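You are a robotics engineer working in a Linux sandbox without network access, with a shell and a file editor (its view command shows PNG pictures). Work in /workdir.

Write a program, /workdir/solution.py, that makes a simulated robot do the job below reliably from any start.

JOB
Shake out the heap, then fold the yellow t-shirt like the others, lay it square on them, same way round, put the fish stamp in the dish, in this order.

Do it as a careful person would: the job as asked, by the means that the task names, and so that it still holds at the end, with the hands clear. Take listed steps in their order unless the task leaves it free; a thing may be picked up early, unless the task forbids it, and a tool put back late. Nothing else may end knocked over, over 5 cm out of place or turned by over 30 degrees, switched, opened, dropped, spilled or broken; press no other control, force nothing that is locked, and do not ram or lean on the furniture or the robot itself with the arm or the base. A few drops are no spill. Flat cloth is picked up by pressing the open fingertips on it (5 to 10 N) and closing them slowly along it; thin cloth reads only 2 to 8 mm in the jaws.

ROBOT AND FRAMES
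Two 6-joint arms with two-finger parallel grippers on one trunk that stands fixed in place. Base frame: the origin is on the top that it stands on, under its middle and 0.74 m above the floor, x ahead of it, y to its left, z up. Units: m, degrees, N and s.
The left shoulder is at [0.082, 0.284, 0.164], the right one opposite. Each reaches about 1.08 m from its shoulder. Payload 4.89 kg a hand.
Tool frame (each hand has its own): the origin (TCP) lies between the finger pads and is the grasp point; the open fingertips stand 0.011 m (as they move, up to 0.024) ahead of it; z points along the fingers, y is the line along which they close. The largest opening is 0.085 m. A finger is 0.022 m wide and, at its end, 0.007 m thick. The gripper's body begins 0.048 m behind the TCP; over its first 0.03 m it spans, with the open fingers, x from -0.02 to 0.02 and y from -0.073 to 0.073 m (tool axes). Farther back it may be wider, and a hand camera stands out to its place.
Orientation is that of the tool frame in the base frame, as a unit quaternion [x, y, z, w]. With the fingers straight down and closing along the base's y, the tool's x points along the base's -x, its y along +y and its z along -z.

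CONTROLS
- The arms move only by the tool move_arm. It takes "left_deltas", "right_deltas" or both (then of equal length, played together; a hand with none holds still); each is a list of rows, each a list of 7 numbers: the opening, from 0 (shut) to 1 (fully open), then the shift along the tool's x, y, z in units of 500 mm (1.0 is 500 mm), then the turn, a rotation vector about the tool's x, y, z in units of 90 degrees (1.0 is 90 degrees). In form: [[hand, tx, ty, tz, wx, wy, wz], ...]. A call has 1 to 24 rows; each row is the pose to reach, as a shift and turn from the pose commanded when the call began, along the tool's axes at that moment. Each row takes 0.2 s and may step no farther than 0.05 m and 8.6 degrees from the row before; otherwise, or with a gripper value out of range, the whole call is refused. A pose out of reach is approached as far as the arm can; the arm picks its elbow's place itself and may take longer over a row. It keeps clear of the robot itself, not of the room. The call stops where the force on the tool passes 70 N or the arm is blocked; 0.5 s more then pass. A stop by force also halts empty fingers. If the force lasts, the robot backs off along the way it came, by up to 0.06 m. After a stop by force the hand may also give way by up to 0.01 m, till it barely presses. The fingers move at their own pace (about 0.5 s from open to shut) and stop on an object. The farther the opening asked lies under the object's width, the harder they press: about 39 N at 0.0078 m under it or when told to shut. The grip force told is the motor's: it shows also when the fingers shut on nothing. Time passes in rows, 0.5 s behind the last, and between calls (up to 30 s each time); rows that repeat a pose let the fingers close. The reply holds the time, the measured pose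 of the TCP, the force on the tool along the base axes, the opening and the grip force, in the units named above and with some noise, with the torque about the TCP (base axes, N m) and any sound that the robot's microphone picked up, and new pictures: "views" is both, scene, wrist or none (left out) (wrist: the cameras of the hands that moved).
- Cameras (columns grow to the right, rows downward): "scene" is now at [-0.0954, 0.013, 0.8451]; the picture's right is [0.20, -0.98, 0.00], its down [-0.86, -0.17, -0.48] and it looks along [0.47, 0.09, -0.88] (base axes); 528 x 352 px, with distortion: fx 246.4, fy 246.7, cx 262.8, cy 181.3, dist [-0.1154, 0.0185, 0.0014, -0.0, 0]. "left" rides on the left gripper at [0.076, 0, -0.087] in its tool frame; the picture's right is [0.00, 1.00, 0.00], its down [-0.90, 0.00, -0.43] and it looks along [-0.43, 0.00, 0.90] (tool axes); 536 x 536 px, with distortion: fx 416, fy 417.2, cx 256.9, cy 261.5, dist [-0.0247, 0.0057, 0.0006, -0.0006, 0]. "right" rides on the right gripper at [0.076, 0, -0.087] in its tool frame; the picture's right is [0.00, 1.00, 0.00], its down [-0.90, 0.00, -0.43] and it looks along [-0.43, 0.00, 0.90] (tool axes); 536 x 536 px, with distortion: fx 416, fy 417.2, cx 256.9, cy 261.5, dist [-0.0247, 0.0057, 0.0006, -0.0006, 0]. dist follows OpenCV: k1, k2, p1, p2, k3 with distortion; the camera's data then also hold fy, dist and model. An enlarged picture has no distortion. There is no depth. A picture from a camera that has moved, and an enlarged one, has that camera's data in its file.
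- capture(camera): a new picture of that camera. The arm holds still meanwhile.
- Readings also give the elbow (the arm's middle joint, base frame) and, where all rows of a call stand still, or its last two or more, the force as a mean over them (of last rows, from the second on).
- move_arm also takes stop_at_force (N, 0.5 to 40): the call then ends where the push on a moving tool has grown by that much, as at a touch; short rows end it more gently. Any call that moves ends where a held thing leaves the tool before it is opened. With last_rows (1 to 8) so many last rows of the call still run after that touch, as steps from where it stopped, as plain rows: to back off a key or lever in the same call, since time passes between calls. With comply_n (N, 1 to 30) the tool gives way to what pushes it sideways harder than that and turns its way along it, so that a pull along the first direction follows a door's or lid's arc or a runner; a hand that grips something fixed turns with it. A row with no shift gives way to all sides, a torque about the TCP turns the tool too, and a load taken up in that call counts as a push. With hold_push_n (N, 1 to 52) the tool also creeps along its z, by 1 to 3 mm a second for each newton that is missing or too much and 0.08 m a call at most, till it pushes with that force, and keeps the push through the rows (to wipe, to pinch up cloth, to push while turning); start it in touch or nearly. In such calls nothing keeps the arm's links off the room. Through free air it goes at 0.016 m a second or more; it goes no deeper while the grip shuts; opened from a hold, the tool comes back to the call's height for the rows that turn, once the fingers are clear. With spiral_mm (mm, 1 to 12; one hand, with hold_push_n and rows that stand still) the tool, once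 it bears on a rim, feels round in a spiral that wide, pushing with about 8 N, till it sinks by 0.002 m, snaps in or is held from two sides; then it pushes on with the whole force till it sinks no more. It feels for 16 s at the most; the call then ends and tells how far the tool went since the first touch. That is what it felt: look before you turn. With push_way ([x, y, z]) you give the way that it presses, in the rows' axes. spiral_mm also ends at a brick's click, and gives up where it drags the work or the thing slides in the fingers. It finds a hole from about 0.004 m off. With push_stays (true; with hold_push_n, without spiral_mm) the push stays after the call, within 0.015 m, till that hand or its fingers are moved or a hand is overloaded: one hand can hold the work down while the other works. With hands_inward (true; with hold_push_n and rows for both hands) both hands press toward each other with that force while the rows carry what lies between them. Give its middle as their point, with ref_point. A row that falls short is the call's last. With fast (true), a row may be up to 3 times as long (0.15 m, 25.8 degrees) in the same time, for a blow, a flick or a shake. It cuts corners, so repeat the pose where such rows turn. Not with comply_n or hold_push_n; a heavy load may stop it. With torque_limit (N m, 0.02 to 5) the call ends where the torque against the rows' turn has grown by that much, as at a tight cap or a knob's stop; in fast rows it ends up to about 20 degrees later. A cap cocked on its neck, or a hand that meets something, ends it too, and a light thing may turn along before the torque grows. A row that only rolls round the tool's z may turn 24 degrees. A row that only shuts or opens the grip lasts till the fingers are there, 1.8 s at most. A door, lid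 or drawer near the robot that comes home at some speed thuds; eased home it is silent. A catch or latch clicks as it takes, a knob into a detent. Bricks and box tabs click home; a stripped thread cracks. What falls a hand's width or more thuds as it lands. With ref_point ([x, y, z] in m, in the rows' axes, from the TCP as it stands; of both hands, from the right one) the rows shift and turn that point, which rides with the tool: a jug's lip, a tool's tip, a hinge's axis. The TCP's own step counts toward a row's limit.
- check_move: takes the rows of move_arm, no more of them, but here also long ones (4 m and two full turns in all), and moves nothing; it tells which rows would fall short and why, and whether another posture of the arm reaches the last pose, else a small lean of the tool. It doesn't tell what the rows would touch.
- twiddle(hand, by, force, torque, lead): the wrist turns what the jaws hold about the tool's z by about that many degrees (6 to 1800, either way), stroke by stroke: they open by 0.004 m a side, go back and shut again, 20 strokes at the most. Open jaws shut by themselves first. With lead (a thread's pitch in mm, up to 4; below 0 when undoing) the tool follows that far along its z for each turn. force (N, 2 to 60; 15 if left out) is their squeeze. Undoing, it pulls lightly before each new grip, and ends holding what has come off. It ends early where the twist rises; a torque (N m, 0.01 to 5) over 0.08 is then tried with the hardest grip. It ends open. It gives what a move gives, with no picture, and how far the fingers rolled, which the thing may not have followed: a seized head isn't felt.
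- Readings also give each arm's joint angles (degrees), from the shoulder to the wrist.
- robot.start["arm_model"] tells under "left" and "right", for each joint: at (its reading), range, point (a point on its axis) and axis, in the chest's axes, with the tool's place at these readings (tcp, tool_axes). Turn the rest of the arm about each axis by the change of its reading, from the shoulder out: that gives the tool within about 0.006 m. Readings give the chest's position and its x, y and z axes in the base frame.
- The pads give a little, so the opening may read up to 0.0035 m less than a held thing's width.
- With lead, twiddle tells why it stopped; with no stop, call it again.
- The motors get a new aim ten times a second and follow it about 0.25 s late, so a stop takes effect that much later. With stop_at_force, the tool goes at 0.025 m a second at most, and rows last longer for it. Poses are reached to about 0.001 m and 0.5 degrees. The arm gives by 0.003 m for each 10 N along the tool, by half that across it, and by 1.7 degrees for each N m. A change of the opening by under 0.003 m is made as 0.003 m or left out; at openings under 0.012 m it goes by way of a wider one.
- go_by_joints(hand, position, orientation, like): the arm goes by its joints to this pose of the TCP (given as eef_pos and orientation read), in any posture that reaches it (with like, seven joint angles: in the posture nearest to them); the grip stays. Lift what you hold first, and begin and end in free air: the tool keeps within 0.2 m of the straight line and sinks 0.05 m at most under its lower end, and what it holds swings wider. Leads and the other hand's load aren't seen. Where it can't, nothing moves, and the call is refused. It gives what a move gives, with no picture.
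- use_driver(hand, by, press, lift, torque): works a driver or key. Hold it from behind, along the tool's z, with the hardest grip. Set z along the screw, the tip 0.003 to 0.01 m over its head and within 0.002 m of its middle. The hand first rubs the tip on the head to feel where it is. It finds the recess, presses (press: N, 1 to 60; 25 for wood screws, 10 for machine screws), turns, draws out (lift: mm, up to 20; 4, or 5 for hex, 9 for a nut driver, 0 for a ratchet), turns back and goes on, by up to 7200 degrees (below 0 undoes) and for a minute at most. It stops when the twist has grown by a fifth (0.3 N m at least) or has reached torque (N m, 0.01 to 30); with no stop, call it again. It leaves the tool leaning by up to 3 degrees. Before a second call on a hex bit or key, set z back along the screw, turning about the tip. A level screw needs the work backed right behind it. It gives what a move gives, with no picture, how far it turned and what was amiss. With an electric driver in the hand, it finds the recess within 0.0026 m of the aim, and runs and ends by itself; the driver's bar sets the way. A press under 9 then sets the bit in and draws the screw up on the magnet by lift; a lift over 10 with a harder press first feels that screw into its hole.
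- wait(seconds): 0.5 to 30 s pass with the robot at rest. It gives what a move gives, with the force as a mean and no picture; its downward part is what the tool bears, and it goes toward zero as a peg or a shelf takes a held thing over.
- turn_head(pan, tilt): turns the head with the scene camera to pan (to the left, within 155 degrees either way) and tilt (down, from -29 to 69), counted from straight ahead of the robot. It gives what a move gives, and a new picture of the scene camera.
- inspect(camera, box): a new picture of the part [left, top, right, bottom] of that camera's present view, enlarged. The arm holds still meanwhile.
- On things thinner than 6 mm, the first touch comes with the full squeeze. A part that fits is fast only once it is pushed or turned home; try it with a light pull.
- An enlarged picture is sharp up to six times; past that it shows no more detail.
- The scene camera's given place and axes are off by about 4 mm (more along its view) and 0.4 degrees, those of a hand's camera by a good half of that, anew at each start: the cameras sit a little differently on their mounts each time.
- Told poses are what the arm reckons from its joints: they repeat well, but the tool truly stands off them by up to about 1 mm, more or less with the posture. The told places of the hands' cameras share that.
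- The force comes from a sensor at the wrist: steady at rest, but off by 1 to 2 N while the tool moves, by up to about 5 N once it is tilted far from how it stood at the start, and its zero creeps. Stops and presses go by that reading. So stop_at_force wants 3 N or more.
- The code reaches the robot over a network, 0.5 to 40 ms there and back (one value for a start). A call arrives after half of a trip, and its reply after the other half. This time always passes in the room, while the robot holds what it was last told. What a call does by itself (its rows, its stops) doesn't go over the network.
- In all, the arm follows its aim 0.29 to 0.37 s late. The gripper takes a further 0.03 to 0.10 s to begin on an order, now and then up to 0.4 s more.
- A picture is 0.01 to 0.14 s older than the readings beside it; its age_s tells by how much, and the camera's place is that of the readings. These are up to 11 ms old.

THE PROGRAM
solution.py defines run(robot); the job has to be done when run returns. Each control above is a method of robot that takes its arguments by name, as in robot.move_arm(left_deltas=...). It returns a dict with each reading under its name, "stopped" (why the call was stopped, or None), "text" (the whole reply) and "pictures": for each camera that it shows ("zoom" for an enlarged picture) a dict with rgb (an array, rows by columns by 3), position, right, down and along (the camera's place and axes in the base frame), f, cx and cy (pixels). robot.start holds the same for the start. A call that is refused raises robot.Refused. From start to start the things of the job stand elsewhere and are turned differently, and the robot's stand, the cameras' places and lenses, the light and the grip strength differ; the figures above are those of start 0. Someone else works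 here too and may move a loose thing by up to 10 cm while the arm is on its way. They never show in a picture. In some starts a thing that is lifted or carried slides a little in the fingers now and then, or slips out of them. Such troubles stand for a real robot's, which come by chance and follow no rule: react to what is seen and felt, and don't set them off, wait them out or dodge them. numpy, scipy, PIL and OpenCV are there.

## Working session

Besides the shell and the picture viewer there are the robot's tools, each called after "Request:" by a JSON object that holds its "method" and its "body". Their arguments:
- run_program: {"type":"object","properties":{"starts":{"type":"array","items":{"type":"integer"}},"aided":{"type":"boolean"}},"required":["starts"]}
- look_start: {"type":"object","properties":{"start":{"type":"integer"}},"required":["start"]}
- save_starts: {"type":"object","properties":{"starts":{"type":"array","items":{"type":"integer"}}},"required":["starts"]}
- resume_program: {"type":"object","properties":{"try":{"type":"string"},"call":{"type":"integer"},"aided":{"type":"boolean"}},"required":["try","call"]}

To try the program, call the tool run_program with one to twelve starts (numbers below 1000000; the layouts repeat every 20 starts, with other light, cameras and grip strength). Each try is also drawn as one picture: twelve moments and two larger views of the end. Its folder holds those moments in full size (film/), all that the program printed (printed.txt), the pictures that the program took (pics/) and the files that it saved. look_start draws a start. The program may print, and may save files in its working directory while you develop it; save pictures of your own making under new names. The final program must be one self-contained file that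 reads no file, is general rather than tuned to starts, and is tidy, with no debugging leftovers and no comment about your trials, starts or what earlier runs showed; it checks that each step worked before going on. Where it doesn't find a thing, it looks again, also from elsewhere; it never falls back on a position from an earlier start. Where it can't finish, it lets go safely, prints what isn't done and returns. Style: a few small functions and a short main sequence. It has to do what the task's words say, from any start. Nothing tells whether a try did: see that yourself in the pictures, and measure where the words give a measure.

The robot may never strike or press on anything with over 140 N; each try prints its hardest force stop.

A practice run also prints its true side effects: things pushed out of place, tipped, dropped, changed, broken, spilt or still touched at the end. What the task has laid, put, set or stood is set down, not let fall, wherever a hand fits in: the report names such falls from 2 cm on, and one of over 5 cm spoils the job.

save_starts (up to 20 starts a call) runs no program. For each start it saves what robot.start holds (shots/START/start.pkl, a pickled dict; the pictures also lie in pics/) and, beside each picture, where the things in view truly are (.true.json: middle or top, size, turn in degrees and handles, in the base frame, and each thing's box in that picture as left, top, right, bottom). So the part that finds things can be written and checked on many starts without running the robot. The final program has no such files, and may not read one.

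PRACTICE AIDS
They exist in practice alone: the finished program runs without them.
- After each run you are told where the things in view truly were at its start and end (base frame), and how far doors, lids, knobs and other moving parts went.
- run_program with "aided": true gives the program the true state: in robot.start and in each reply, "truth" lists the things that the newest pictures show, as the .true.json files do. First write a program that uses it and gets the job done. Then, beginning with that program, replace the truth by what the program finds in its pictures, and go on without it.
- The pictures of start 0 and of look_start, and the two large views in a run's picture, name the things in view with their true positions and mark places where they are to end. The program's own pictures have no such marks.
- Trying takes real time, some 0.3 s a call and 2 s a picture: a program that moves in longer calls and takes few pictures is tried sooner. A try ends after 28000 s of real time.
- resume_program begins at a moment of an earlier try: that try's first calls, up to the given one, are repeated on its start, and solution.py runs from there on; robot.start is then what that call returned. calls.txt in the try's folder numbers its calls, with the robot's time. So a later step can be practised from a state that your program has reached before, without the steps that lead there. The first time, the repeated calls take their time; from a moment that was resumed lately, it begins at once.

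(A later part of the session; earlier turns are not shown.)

View /workdir/pics/m.png

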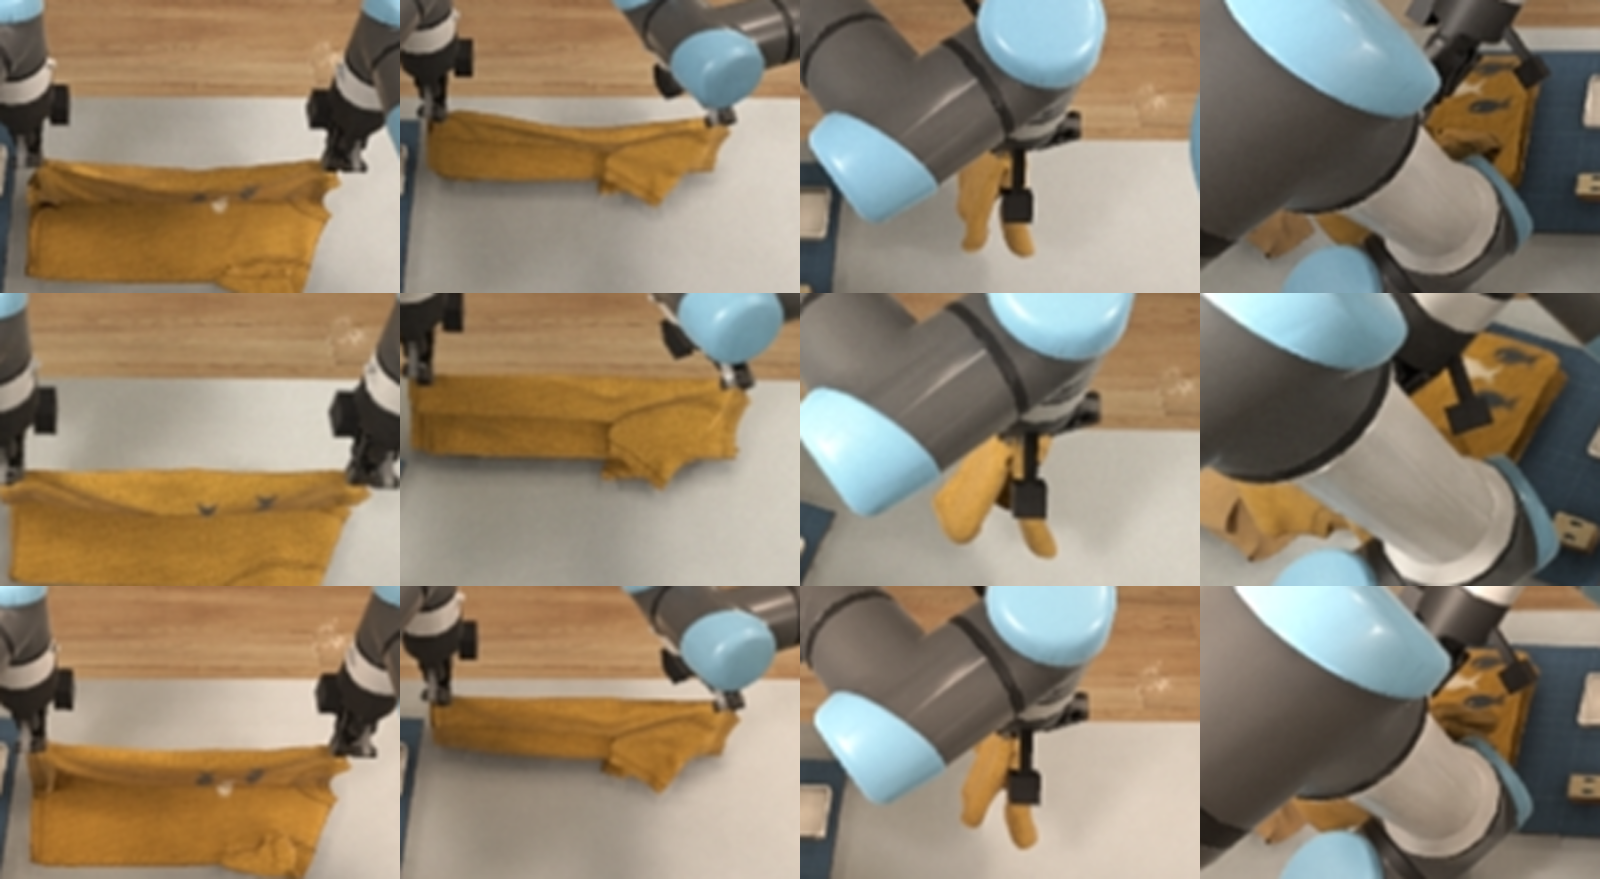

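```bash
cd /workdir && ls && ls dev && ls runs | tail -20 && cat dev/lib.py
```

```text
dev
pics
runs
shots
solution.py
start0
d6.py
dry.py
e1.py
e2.py
e3.py
e4.py
e5.py
e6.py
kin.py
lg.py
lib.py
mos.py
show.py
vis.py
005_start8
005_start9
006_start0
006_start1
006_start2
006_start3
006_start4
006_start5
006_start6
006_start7
006_start8
006_start9
007_start0
007_start1
007_start2
007_start3
007_start4
007_start6
007_start7
007_start9
import numpy as np, cv2, pickle, json
from scipy.spatial.transform import Rotation as Rot, Slerp

HANDS = ("left", "right")
DOWN = Rot.from_quat([0, 1, 0, 0])

def down(yaw=0.0, lean=0.0, lean_to=0.0):
    """Fingers down, turned by yaw; the fingertips lean by `lean` toward heading `lean_to`."""
    a = np.radians(lean_to)
    axis = np.array([np.sin(a), -np.cos(a), 0.0])
    return Rot.from_rotvec(np.radians(lean) * axis) * Rot.from_euler("z", yaw, degrees=True) * DOWN

class Bot:
    def __init__(self, robot):
        self.r = robot
        self.last = robot.start
        self.pos = {h: np.array(self.last[h + "_eef_pos"], float) for h in HANDS}
        self.rot = {h: Rot.from_quat(self.last[h + "_orientation"]) for h in HANDS}
        self.grip = {h: (0.0 if self.last[h + "_grasp_force"] > 5 else min(1.0, self.last[h + "_finger_gap"] / 0.085)) for h in HANDS}
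    def sync(self, hands=HANDS):
        for h in hands:
            self.pos[h] = np.array(self.last[h + "_eef_pos"], float)
            self.rot[h] = Rot.from_quat(self.last[h + "_orientation"])
    def rows(self, h, path):
        inv = self.rot[h].inv()
        return [[float(np.clip(g,0,1)), *map(float, inv.apply(p - self.pos[h]) / 0.5), *map(float, (inv * r).as_rotvec(degrees=True) / 90)] for p, r, g in path]
    def play(self, paths, **kw):
        n = len(next(iter(paths.values())))
        for i in range(0, n, 24):
            part = {h: p[i:i + 24] for h, p in paths.items()}
            self.last = self.r.move_arm(**{h + "_deltas": self.rows(h, p) for h, p in part.items()}, **kw)
            for h, p in part.items():
                self.pos[h], self.rot[h], self.grip[h] = np.array(p[-1][0], float), p[-1][1], p[-1][2]
            if self.last["stopped"] or "hold_push_n" in kw:
                self.sync(paths)
                if self.last["stopped"]:
                    print("stopped:", self.last["stopped"])
                    break
            e = max(np.linalg.norm(self.pos[h] - self.last[h + "_eef_pos"]) for h in part)
            if e > 0.012:
                print("SHORT", round(e,3), {h:(self.pos[h].round(3).tolist(), self.last[h + "_eef_pos"]) for h in part}, [l for l in self.last["text"].split("\n") if not l.startswith(("left_","right_","chest","head","clock")) and "joints allow" not in l]); self.sync(part)
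                break
        return self.last
    def line(self, ways, step=0.045, turn=8.0):
        """ways: list of {hand: (pos, rot, grip)}"""
        hands = {h for w in ways for h in w if h in HANDS}
        cur = {h: (self.pos[h], self.rot[h], self.grip[h]) for h in hands}
        paths = {h: [] for h in hands}
        for w in ways:
            goal = {h: tuple(c if v is None else v for c, v in zip(cur[h], w.get(h, (None,) * 3))) for h in hands}
            st = w.get("step", step)
            n = max([w.get("n", 1)] + [int(np.ceil(max(np.linalg.norm(np.array(goal[h][0]) - cur[h][0]) / st, np.degrees((cur[h][1].inv() * goal[h][1]).magnitude()) / turn))) for h in hands])
            for h in hands:
                (p0, r0, g0), (p1, r1, g1) = cur[h], goal[h]
                p1 = np.array(p1, float)
                rv = (r0.inv() * r1).as_rotvec()
                paths[h] += [(p0 + (p1 - p0) * k / n, r0 * Rot.from_rotvec(rv * k / n), g0 + (g1 - g0) * k / n) for k in range(1, n + 1)]
                cur[h] = (p1, r1, g1)
        return paths
    def go(self, *ways, step=0.045, turn=8.0, **kw):
        return self.play(self.line(ways, step, turn), **kw)
    def move(self, h, pos=None, rot=None, grip=None, n=1, **kw):
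        return self.go({h: (pos, rot, grip), "n": n}, **kw)
    def snap(self, cam):
        self.last = {**self.last, **self.r.capture(camera=cam)}
        return self.last["pictures"][cam]
    def zoom(self, cam, box):
        self.last = {**self.last, **self.r.inspect(camera=cam, box=[int(b) for b in box])}
        return self.last["pictures"]["zoom"]
    def say(self, tag=""):
        l = self.last
        print(tag, "t", l["clock"], *[f"| {h[0]} {l[h+'_eef_pos']} F{l[h+'_force']} gap {l[h+'_finger_gap']} {l[h+'_grasp_force']}" for h in HANDS])
    def truth(self):
        for t in self.last.get("truth", {}).get("things", []) if isinstance(self.last.get("truth"), dict) else self.last.get("truth", []):
            if t["name"] == "yellow t-shirt":
                return t

import time
T0=time.time()
def rep(b,tag):
    b.say(tag); t=b.truth()
    print("   real", round(time.time()-T0), t and (t["own_corners"], t["neck"], t["lies_open"]))

KEYS=np.array([[0.5925, 0.368, 0.356], [0.5849, 0.3002, 0.3402], [0.539, 0.1542, 0.3299], [0.5659, 0.2053, 0.2687], [0.63, 0.4463, 0.2833], [0.5842, 0.4032, 0.3228], [0.5423, 0.1434, 0.3475], [0.6403, 0.1749, 0.2736], [0.6218, 0.3712, 0.2891], [0.529, 0.1879, 0.2899], [0.5383, 0.2965, 0.2851], [0.4969, 0.2593, 0.3627], [0.6328, 0.3057, 0.3308], [0.6107, 0.3185, 0.3215], [0.4802, 0.2905, 0.3116], [0.5863, 0.3525, 0.3269], [0.5221, 0.2037, 0.372], [0.5274, 0.1904, 0.3638], [0.6138, 0.2161, 0.3083], [0.6173, 0.3657, 0.3213]])
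def variant(robot):
    return int(np.argmin(np.linalg.norm(KEYS-robot.start["left_eef_pos"],axis=1)))
import builtins
LOG=open("log.txt","w")
def print(*a):
    builtins.print(*a,file=LOG,flush=True)

def tip(g):
    return 0.024-0.057+np.sqrt(0.057**2-(g*0.0425-0.0065)**2)
def pinch(b, spots, g0=0.5, press=0.0, steps=(), z0=0.0, **kw):
    at=lambda z,g,**k: {**{h:([p[0],p[1],z0+z],r,g) for h,(p,r) in spots.items()},**k}
    ways=[at(0.12,g0), at(tip(g0)+0.015,g0), at(tip(g0)-press,g0,n=2), at(tip(g0)-press,g0)]
    ways+=[at(tip(g)-press,g) for g in steps]+[at(tip(0)-press,0),at(tip(0)-press,0,n=2)]
    b.go(*ways, **kw)
def pair(x,y,z,w,turn=0,trail=0,g=None,lean=(0,0),**k):
    """trail>0: fingers point toward +x (before turn)"""
    R=Rot.from_euler("z",turn,degrees=True); out={}
    for h,s,l in zip(HANDS,(1,-1),lean):
        out[h]=(np.array([x,y,z])+R.apply([0,s*w/2,0]), R*Rot.from_euler("y",-trail,degrees=True)*down(-90*s,l,-90*s), g)
    return {**out,**k}
def project(p,pts):
    d=np.asarray(pts,float)-p['position']; z=d@p['along']; x=d@p['right']/z; y=d@p['down']/z
    k1,k2,p1,p2,k3=p.get('dist',np.zeros(5)); r=x*x+y*y; s=1+r*(k1+r*(k2+r*k3))
    u=x*s+2*p1*x*y+p2*(r+2*x*x); v=y*s+p1*(r+2*y*y)+2*p2*x*y
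    return np.stack([p['cx']+p['f']*u,p['cy']+p.get('fy',p['f'])*v],-1)
def scene_zoom(b,pts):
    uv=project(b.head,pts); lo=np.maximum(uv.min(0),0); hi=np.minimum(uv.max(0),[528,352])
    return b.zoom("scene",[*lo,*hi])
TABLE=[[x,y,0] for x in (0.08,0.6) for y in (-0.38,0.2)]
def release(b,g=0.3,up=0.08):
    hs=[h for h in HANDS if b.grip[h]<0.1]
    b.go({h:(None,None,g) for h in hs},{h:(None,None,g) for h in hs},{h:(b.pos[h]-0.03*b.rot[h].apply([0,0,1]),None,None) for h in hs},{h:(b.pos[h]+[0,0,up]-0.03*b.rot[h].apply([0,0,1]),None,None) for h in hs},pair(0.47,-0.08,0.28,0.4,g=0.5))
def skeleton(h, pos, rot):
    """shoulder, upper end, elbow, wrist1, wrist2, W, tcp"""
    s = 1 if h == "left" else -1
    base = np.array([0.06, 0.42 * s, 0.164]); z = rot.apply([0, 0, 1]); W = pos - 0.242 * z
    d = W - base; r = np.hypot(d[0], d[1])
    a = np.arctan2(d[1], d[0]) + s * np.arcsin(min(1, 0.134 / r))
    out = np.array([np.cos(a), np.sin(a), 0]); n = np.array([-out[1], out[0], 0])
    a5 = np.cross(z, n); sing = np.linalg.norm(a5); a5 /= sing
    P = W - 0.1 * a5; u, v = (P - base) @ out, (P - base)[2]; D = np.hypot(u, v)
    e = np.arctan2(v, u) + np.arccos(np.clip((0.425**2 + D * D - 0.392**2) / (2 * 0.425 * D), -1, 1))
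    up = 0.425 * (np.cos(e) * out + [0, 0, np.sin(e)]); sh = base - s * 0.138 * n
    return np.array([sh, sh + up, base + up - s * 0.007 * n, P + s * 0.127 * n, P, W, pos-0.05*z, pos + rot.apply([0.08, 0, -0.1])]), D, sing
```

```bash
cd /workdir && cat dev/e6.py && cat dev/vis.py dev/show.py dev/lg.py dev/mos.py
```

```text
STAGE=[0]
def xy(a): return np.array([a[0],a[1],0.0])
def floor(rot,g):
    return max(-(rot.apply([[sx*0.009,sy*(g*0.0425+0.003),tip(g)] for sx in(1,-1) for sy in (1,-1)])[:,2]))
def hold(L,R,lean=(0,0),trail=0,g=None,**k):
    u=L-R; th=np.degrees(np.arctan2(-u[0],u[1])); w=pair(0,0,0,0,th,trail,g,lean)
    return {"left":(L,w["left"][1],g),"right":(R,w["right"][1],g),**k}
def pinch2(b,way,g0=0.45,press=0.0,**kw):
    at=lambda dz,g,**k:{**{h:(way[h][0]+[0,0,floor(way[h][1],g)+dz],way[h][1],g) for h in HANDS},**k}
    b.go(at(0.10,g0),at(0.02,g0),at(-press,g0,n=2),at(-press,g0),at(-press,0),at(-press,0,n=2),**kw)
def letgo(b,g=0.25):
    P={h:b.pos[h].copy() for h in HANDS}; Z={h:b.rot[h].apply([0,0,1]) for h in HANDS}
    b.go({h:(None,None,g) for h in HANDS},{h:(P[h]-0.02*Z[h],None,None) for h in HANDS},{h:(P[h]+[0,0,0.08]-0.04*Z[h],None,None) for h in HANDS},pair(0.52,-0.06,0.28,0.5,g=0.45))
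def run(robot):
    b = Bot(robot); v=variant(robot); Z=np.array([0,0,1.0])
    t=b.truth(); c=np.array(t["own_corners"]); mid=np.array(t["centre"])
    board=[t for t in robot.start["truth"] if t["name"]=="shirt board"][0]; yaw=board["yaw"]-90
    pile=xy(board["centre"])+Rot.from_euler("z",yaw,degrees=True).apply([0.005,0.07,0]); yaw+=1
    print(v)
    b.head = robot.turn_head(pan=0, tilt=55)["pictures"]["scene"]
    ks=sorted((2,3),key=lambda k:-c[k][1]); spots={}
    for h,k in zip(HANDS,ks):
        p=xy(c[k]); d=(mid-p)[:2]; d/=np.linalg.norm(d); p[:2]+=0.003*d
        spots[h]=(p,down(np.degrees(np.arctan2(d[1],d[0]))))
    b.go({h:([p[0],p[1]+(0.08 if h=="left" else -0.08),0.25],r,0.5) for h,(p,r) in spots.items()})
    pinch2(b,spots); rep(b,"grip")
    Y=-0.06
    b.go({h:(b.pos[h]+[0,0,0.15],None,None) for h in HANDS},pair(0.55,Y,0.38,0.40),pair(0.64,Y,0.33,0.42),pair(0.62,Y,0.15,0.42),pair(0.5,Y,0.06,0.42,trail=-20),pair(0.26,Y,0.04,0.42,trail=-30)); rep(b,"laid")
    STAGE[0]=1
    letgo(b); scene_zoom(b,TABLE); rep(b,"A")
    t=b.truth(); c=np.array(t["own_corners"]); ks=sorted((0,1),key=lambda k:-c[k][1]); L,R=map(xy,c[ks])
    u=(L-R); u/=np.linalg.norm(u); n=np.array([-u[1],u[0],0])
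    ins=[0.004,0.012][v%2]
    pinch2(b,hold(L-0.012*u+ins*n,R+0.012*u+ins*n)); rep(b,"hem")
    w=0.285; front=mid[1]<-0.105
    b.go(pair(0.42,Y,0.25,w),pair(0.40,Y,0.46,w)); rep(b,"up")
    scene_zoom(b,[[0.4,y,z] for y in (-0.33,0.17) for z in (0,0.5)])
    s=1 if front else -1; X=0.40; ln=(0,0)
    P=lambda y,z,tr,**k: pair(X,y,z,w,90*s,-s*tr,**k)
    b.go(pair(0.45,-0.07,0.46,w,45*s,-s*25),P(-0.2,0.46,50),P(-0.34,0.44,60))
    sp=[0.045,0.045,0.1][v%3]
    b.go(P(-0.27,0.38,60),P(-0.08,0.2,45) if v%3 else P(-0.11,0.2,45),P(0.05,0.06,20),P(0.11,0.035,8,step=0.03),step=sp,fast=sp>0.05,turn=8 if sp<0.05 else 15); rep(b,"laid2")
    STAGE[0]=2
    letgo(b); scene_zoom(b,TABLE); rep(b,"B")
    t=b.truth(); c=np.array(t["own_corners"]); hem=xy(c[:2].mean(0)); neck=xy(t["neck"])
    a=hem-neck; a/=np.linalg.norm(a); n=np.array([a[1],-a[0],0])
    H,back=[(0.15,0.13),(0.12,0.10),(0.18,0.17),(0.15,0.16)][v%4]
    for side in (1,-1):
        o=side*n; L=hem-0.012*a+0.094*o; R=neck+0.015*a+0.094*o
        ln=(0,0) if side>0 else (0,-32)
        pinch2(b,hold(L,R,ln),g0=0.4); rep(b,"side")
        at=lambda d,z,tr=0,**k: hold(L-d*o+z*Z,R-d*o+z*Z,ln,tr,**k)
        b.go(at(0.4*back,0.7*H),at(back,H),at(back,H),views="scene")
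        b.go(at(0.045,0.055),at(0.0,0.03),step=0.02)
        letgo(b); scene_zoom(b,TABLE); rep(b,"T")
    t=b.truth(); neck=xy(t["neck"]); m=neck+0.222*a
    ln=(22,33)
    pinch2(b,hold(m-0.078*n,m+0.078*n,ln),g0=[0.5,0.7][v//6%2],press=-0.002); rep(b,"cross")
    w=0.156
    e=Rot.from_euler("z",yaw,degrees=True).apply([1,0,0]); far=pile+0.11*e
    P=lambda d,z,tr,**k: pair(*(far-d*e)[:2],z,w,yaw,tr,lean=ln,**k)
    b.go({h:(b.pos[h]+[0,0,0.3],None,None) for h in HANDS},views="scene")
    b.go(pair(0.45,0.15,0.34,w,-20,-20,lean=ln),P(0.2,0.33,-45),P(0.25,0.3,-50),views="scene"); rep(b,"over")
    b.go(P(0.13,0.18,-30),P(0.04,0.1,-10),P(0,0.085,0),step=0.025,views="scene"); rep(b,"down")
    Q={h:b.pos[h].copy() for h in HANDS}
    b.go({h:(None,None,0.3) for h in HANDS},{h:(Q[h]+0.1*Z,None,None) for h in HANDS},{"left":([0.55,0.5,0.35],None,None),"right":([0.5,0,0.3],None,None)})
    scene_zoom(b,[[x,y,0.05] for x in (0.18,0.58) for y in (0.2,0.62)]); rep(b,"end")
import numpy as np, cv2, json
def load(f):
    p=json.load(open(f[:-4]+'.json')); p={k:(np.array(v) if isinstance(v,list) else v) for k,v in p.items()}
    p['rgb']=cv2.imread(f)[:,:,::-1].copy(); return p
def project(p,pts):
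    d=np.asarray(pts,float)-p['position']; z=d@p['along']; x=d@p['right']/z; y=d@p['down']/z
    k1,k2,p1,p2,k3=p.get('dist',np.zeros(5)); r=x*x+y*y; s=1+r*(k1+r*(k2+r*k3))
    u=x*s+2*p1*x*y+p2*(r+2*x*x); v=y*s+p1*(r+2*y*y)+2*p2*x*y
    return np.stack([p['cx']+p['f']*u,p['cy']+p.get('fy',p['f'])*v],-1)
def top(p,z=0.0,x=(0.65,-0.05),y=(0.65,-0.55),res=0.001,grid=True):
    X,Y=np.meshgrid(np.arange(x[0],x[1],-res),np.arange(y[0],y[1],-res),indexing='ij')
    uv=project(p,np.stack([X,Y,X*0+z],-1)).astype(np.float32)
    im=cv2.remap(p['rgb'],uv[...,0],uv[...,1],cv2.INTER_LINEAR)[:,:,::-1].copy()
    if grid:
        for gx in np.arange(-0.1,0.8,0.1):
            for gy in np.arange(-0.6,0.7,0.1):
                cv2.drawMarker(im,(int(round((y[0]-gy)/res)),int(round((x[0]-gx)/res))),(0,0,255) if abs(gy)>0.01 and abs(gx)>0.01 else (255,0,0),0,7)
    return im
from vis import *; from mos import mosaic; import glob,sys
ims=[]; n=int(sys.argv[2])
for d in sorted(glob.glob(f'/workdir/runs/{sys.argv[1]}_*'),key=lambda d:int(d.split('start')[1])):
    fs=sorted(glob.glob(d+'/pics/*zoom.png'))
    r=[top(load(f),x=(0.66,0.10),y=(0.2,-0.36),res=0.0014) for f in fs[-n:-1]]+[top(load(fs[-1]),z=0.055,x=(0.55,0.19),y=(0.6,0.24),res=0.0009)]
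    cv2.putText(r[0],d.split('start')[1],(5,60),0,1,(255,0,0),2); ims+=r
mosaic(ims,'/workdir/pics/m.png',int(sys.argv[3]),int(sys.argv[4]))
import sys,re,glob
for f in sorted(glob.glob(f'/workdir/runs/{sys.argv[1]}_*/log.txt')):
    print('##',f.split('/')[-2],end=' ')
    for l in open(f):
        m=re.match(r'(\S+) t (\S+) .*gap (\S+) (\S+) \|.*gap (\S+) (\S+)',l)
        if m:
            g=m.groups(); print(f"{g[0]}@{g[1]}"+(f"({float(g[2])*1e3:.1f}/{float(g[3]):.0f},{float(g[4])*1e3:.1f}/{float(g[5]):.0f})" if float(g[2])<0.03 else ""),end=' ')
        elif l.startswith('   real'): print(l.strip()[-6:].strip(' ,)]'),end='; ')
        else: print(l.strip()[:330],end='; ')
    print()
import sys,cv2,numpy as np,glob,os
def mosaic(files,out,cols=4,w=480):
    ims=[]
    for f in files:
        im=cv2.imread(f) if isinstance(f,str) else f
        im=cv2.resize(im,(w,int(im.shape[0]*w/im.shape[1])),interpolation=cv2.INTER_AREA)
        if isinstance(f,str): cv2.putText(im,os.path.basename(f)[:-4],(3,16),0,0.55,(0,0,255),2)
        ims.append(im)
    rows=[]
    for i in range(0,len(ims),cols):
        r=ims[i:i+cols]; h=max(x.shape[0] for x in r)
        r=[np.pad(x,((0,h-x.shape[0]),(0,0),(0,0))) for x in r]+[np.zeros((h,w,3),np.uint8)]*(cols-len(r))
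        rows.append(np.hstack(r))
    cv2.imwrite(out,np.vstack(rows))
if __name__=='__main__':
    mosaic(sys.argv[3:],'/workdir/pics/m.png',int(sys.argv[1]),int(sys.argv[2]))
```

```bash
cd /workdir && python3 dev/show.py 007 5 5 380; ls runs/007_start0 runs/007_start0/pics; cat runs/007_start0/calls.txt; cat shots/0/*/*scene*.true.json 2>/dev/null | head -c 5000; ls shots/0 shots/0/pics
```

```text
runs/007_start0:
calls.txt
film
film.png
log.txt
pics
printed.txt
solution.py

runs/007_start0/pics:
000_left.json
000_left.png
000_right.json
000_right.png
000_scene.json
000_scene.png
001_scene.json
001_scene.png
010_zoom.json
010_zoom.png
014_zoom.json
014_zoom.png
019_zoom.json
019_zoom.png
023_scene.json
023_scene.png
027_zoom.json
027_zoom.png
030_scene.json
030_scene.png
034_zoom.json
034_zoom.png
037_scene.json
037_scene.png
038_scene.json
038_scene.png
039_scene.json
039_scene.png
041_zoom.json
041_zoom.png
1 1.2 s turn_head
2 5.6 s move_arm
3 8.7 s move_arm
4 14.2 s move_arm
5 15.9 s move_arm
6 19.2 s move_arm
7 19.2 s inspect
8 22.6 s move_arm
9 25.5 s move_arm
10 25.5 s inspect
11 29.8 s move_arm
12 33.9 s move_arm
13 38.9 s move_arm
14 39.0 s inspect
15 47.2 s move_arm
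16 49.3 s move_arm
17 52.0 s move_arm
18 54.7 s move_arm
19 54.7 s inspect
20 59.8 s move_arm
21 61.9 s move_arm
22 64.6 s move_arm
23 67.7 s move_arm
24 67.7 s inspect
25 73.1 s move_arm
26 75.2 s move_arm
27 81.4 s move_arm
28 85.0 s move_arm
29 88.7 s move_arm
30 88.7 s inspect
{"time_s": 0.0, "things": [{"name": "yellow t-shirt", "centre": [0.433, -0.096, 0.032], "corners": [[0.531, -0.14, 0.002], [0.362, 0.004, 0.004], [0.332, -0.045, 0.004], [0.481, -0.213, 0.008]], "top_z": 0.111, "own_corners": [[0.354, -0.1, 0.001], [0.426, -0.091, 0.001], [0.482, -0.194, 0.001], [0.378, -0.019, 0.001]], "lies_open": 0.21, "neck": [0.517, -0.118, 0.005], "box": [287, 150, 344, 197]}, {"name": "fish stamp", "centre": [0.276, 0.21, 0.023], "size": [0.05, 0.03, 0.027], "yaw": 90.0, "tilt": 0, "foot_top_z": [0.009, 0.036], "box": [221, 188, 237, 200]}, {"name": "dish", "top": [0.416, 0.21, 0.013], "size": [0.062, 0.077], "yaw": 90.0}, {"name": "folded yellow t-shirt", "centre": [0.371, 0.415, 0.04], "size": [0.189, 0.229, 0.021], "yaw": 91.0, "tilt": 0, "foot_top_z": [0.03, 0.051], "box": [162, 138, 212, 188]}, {"name": "folded yellow t-shirt", "centre": [0.361, 0.411, 0.019], "size": [0.189, 0.229, 0.021], "yaw": 89.0, "tilt": 0, "foot_top_z": [0.007, 0.031], "box": [175, 147, 214, 192]}, {"name": "dish", "centre": [0.416, 0.21, 0.017], "size": [0.07, 0.085, 0.016], "yaw": 90.0, "tilt": 0, "foot_top_z": [0.009, 0.025], "box": [227, 153, 249, 174]}, {"name": "shirt board", "centre": [0.366, 0.345, 0.005], "size": [0.37, 0.3, 0.009], "yaw": 90.0, "tilt": 0, "foot_top_z": [0.0, 0.009], "box": [163, 134, 256, 213]}]}shots/0:
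pics
start.pkl

shots/0/pics:
000_left.json
000_left.png
000_left.true.json
000_right.json
000_right.png
000_right.true.json
000_scene.json
000_scene.png
000_scene.true.json
```

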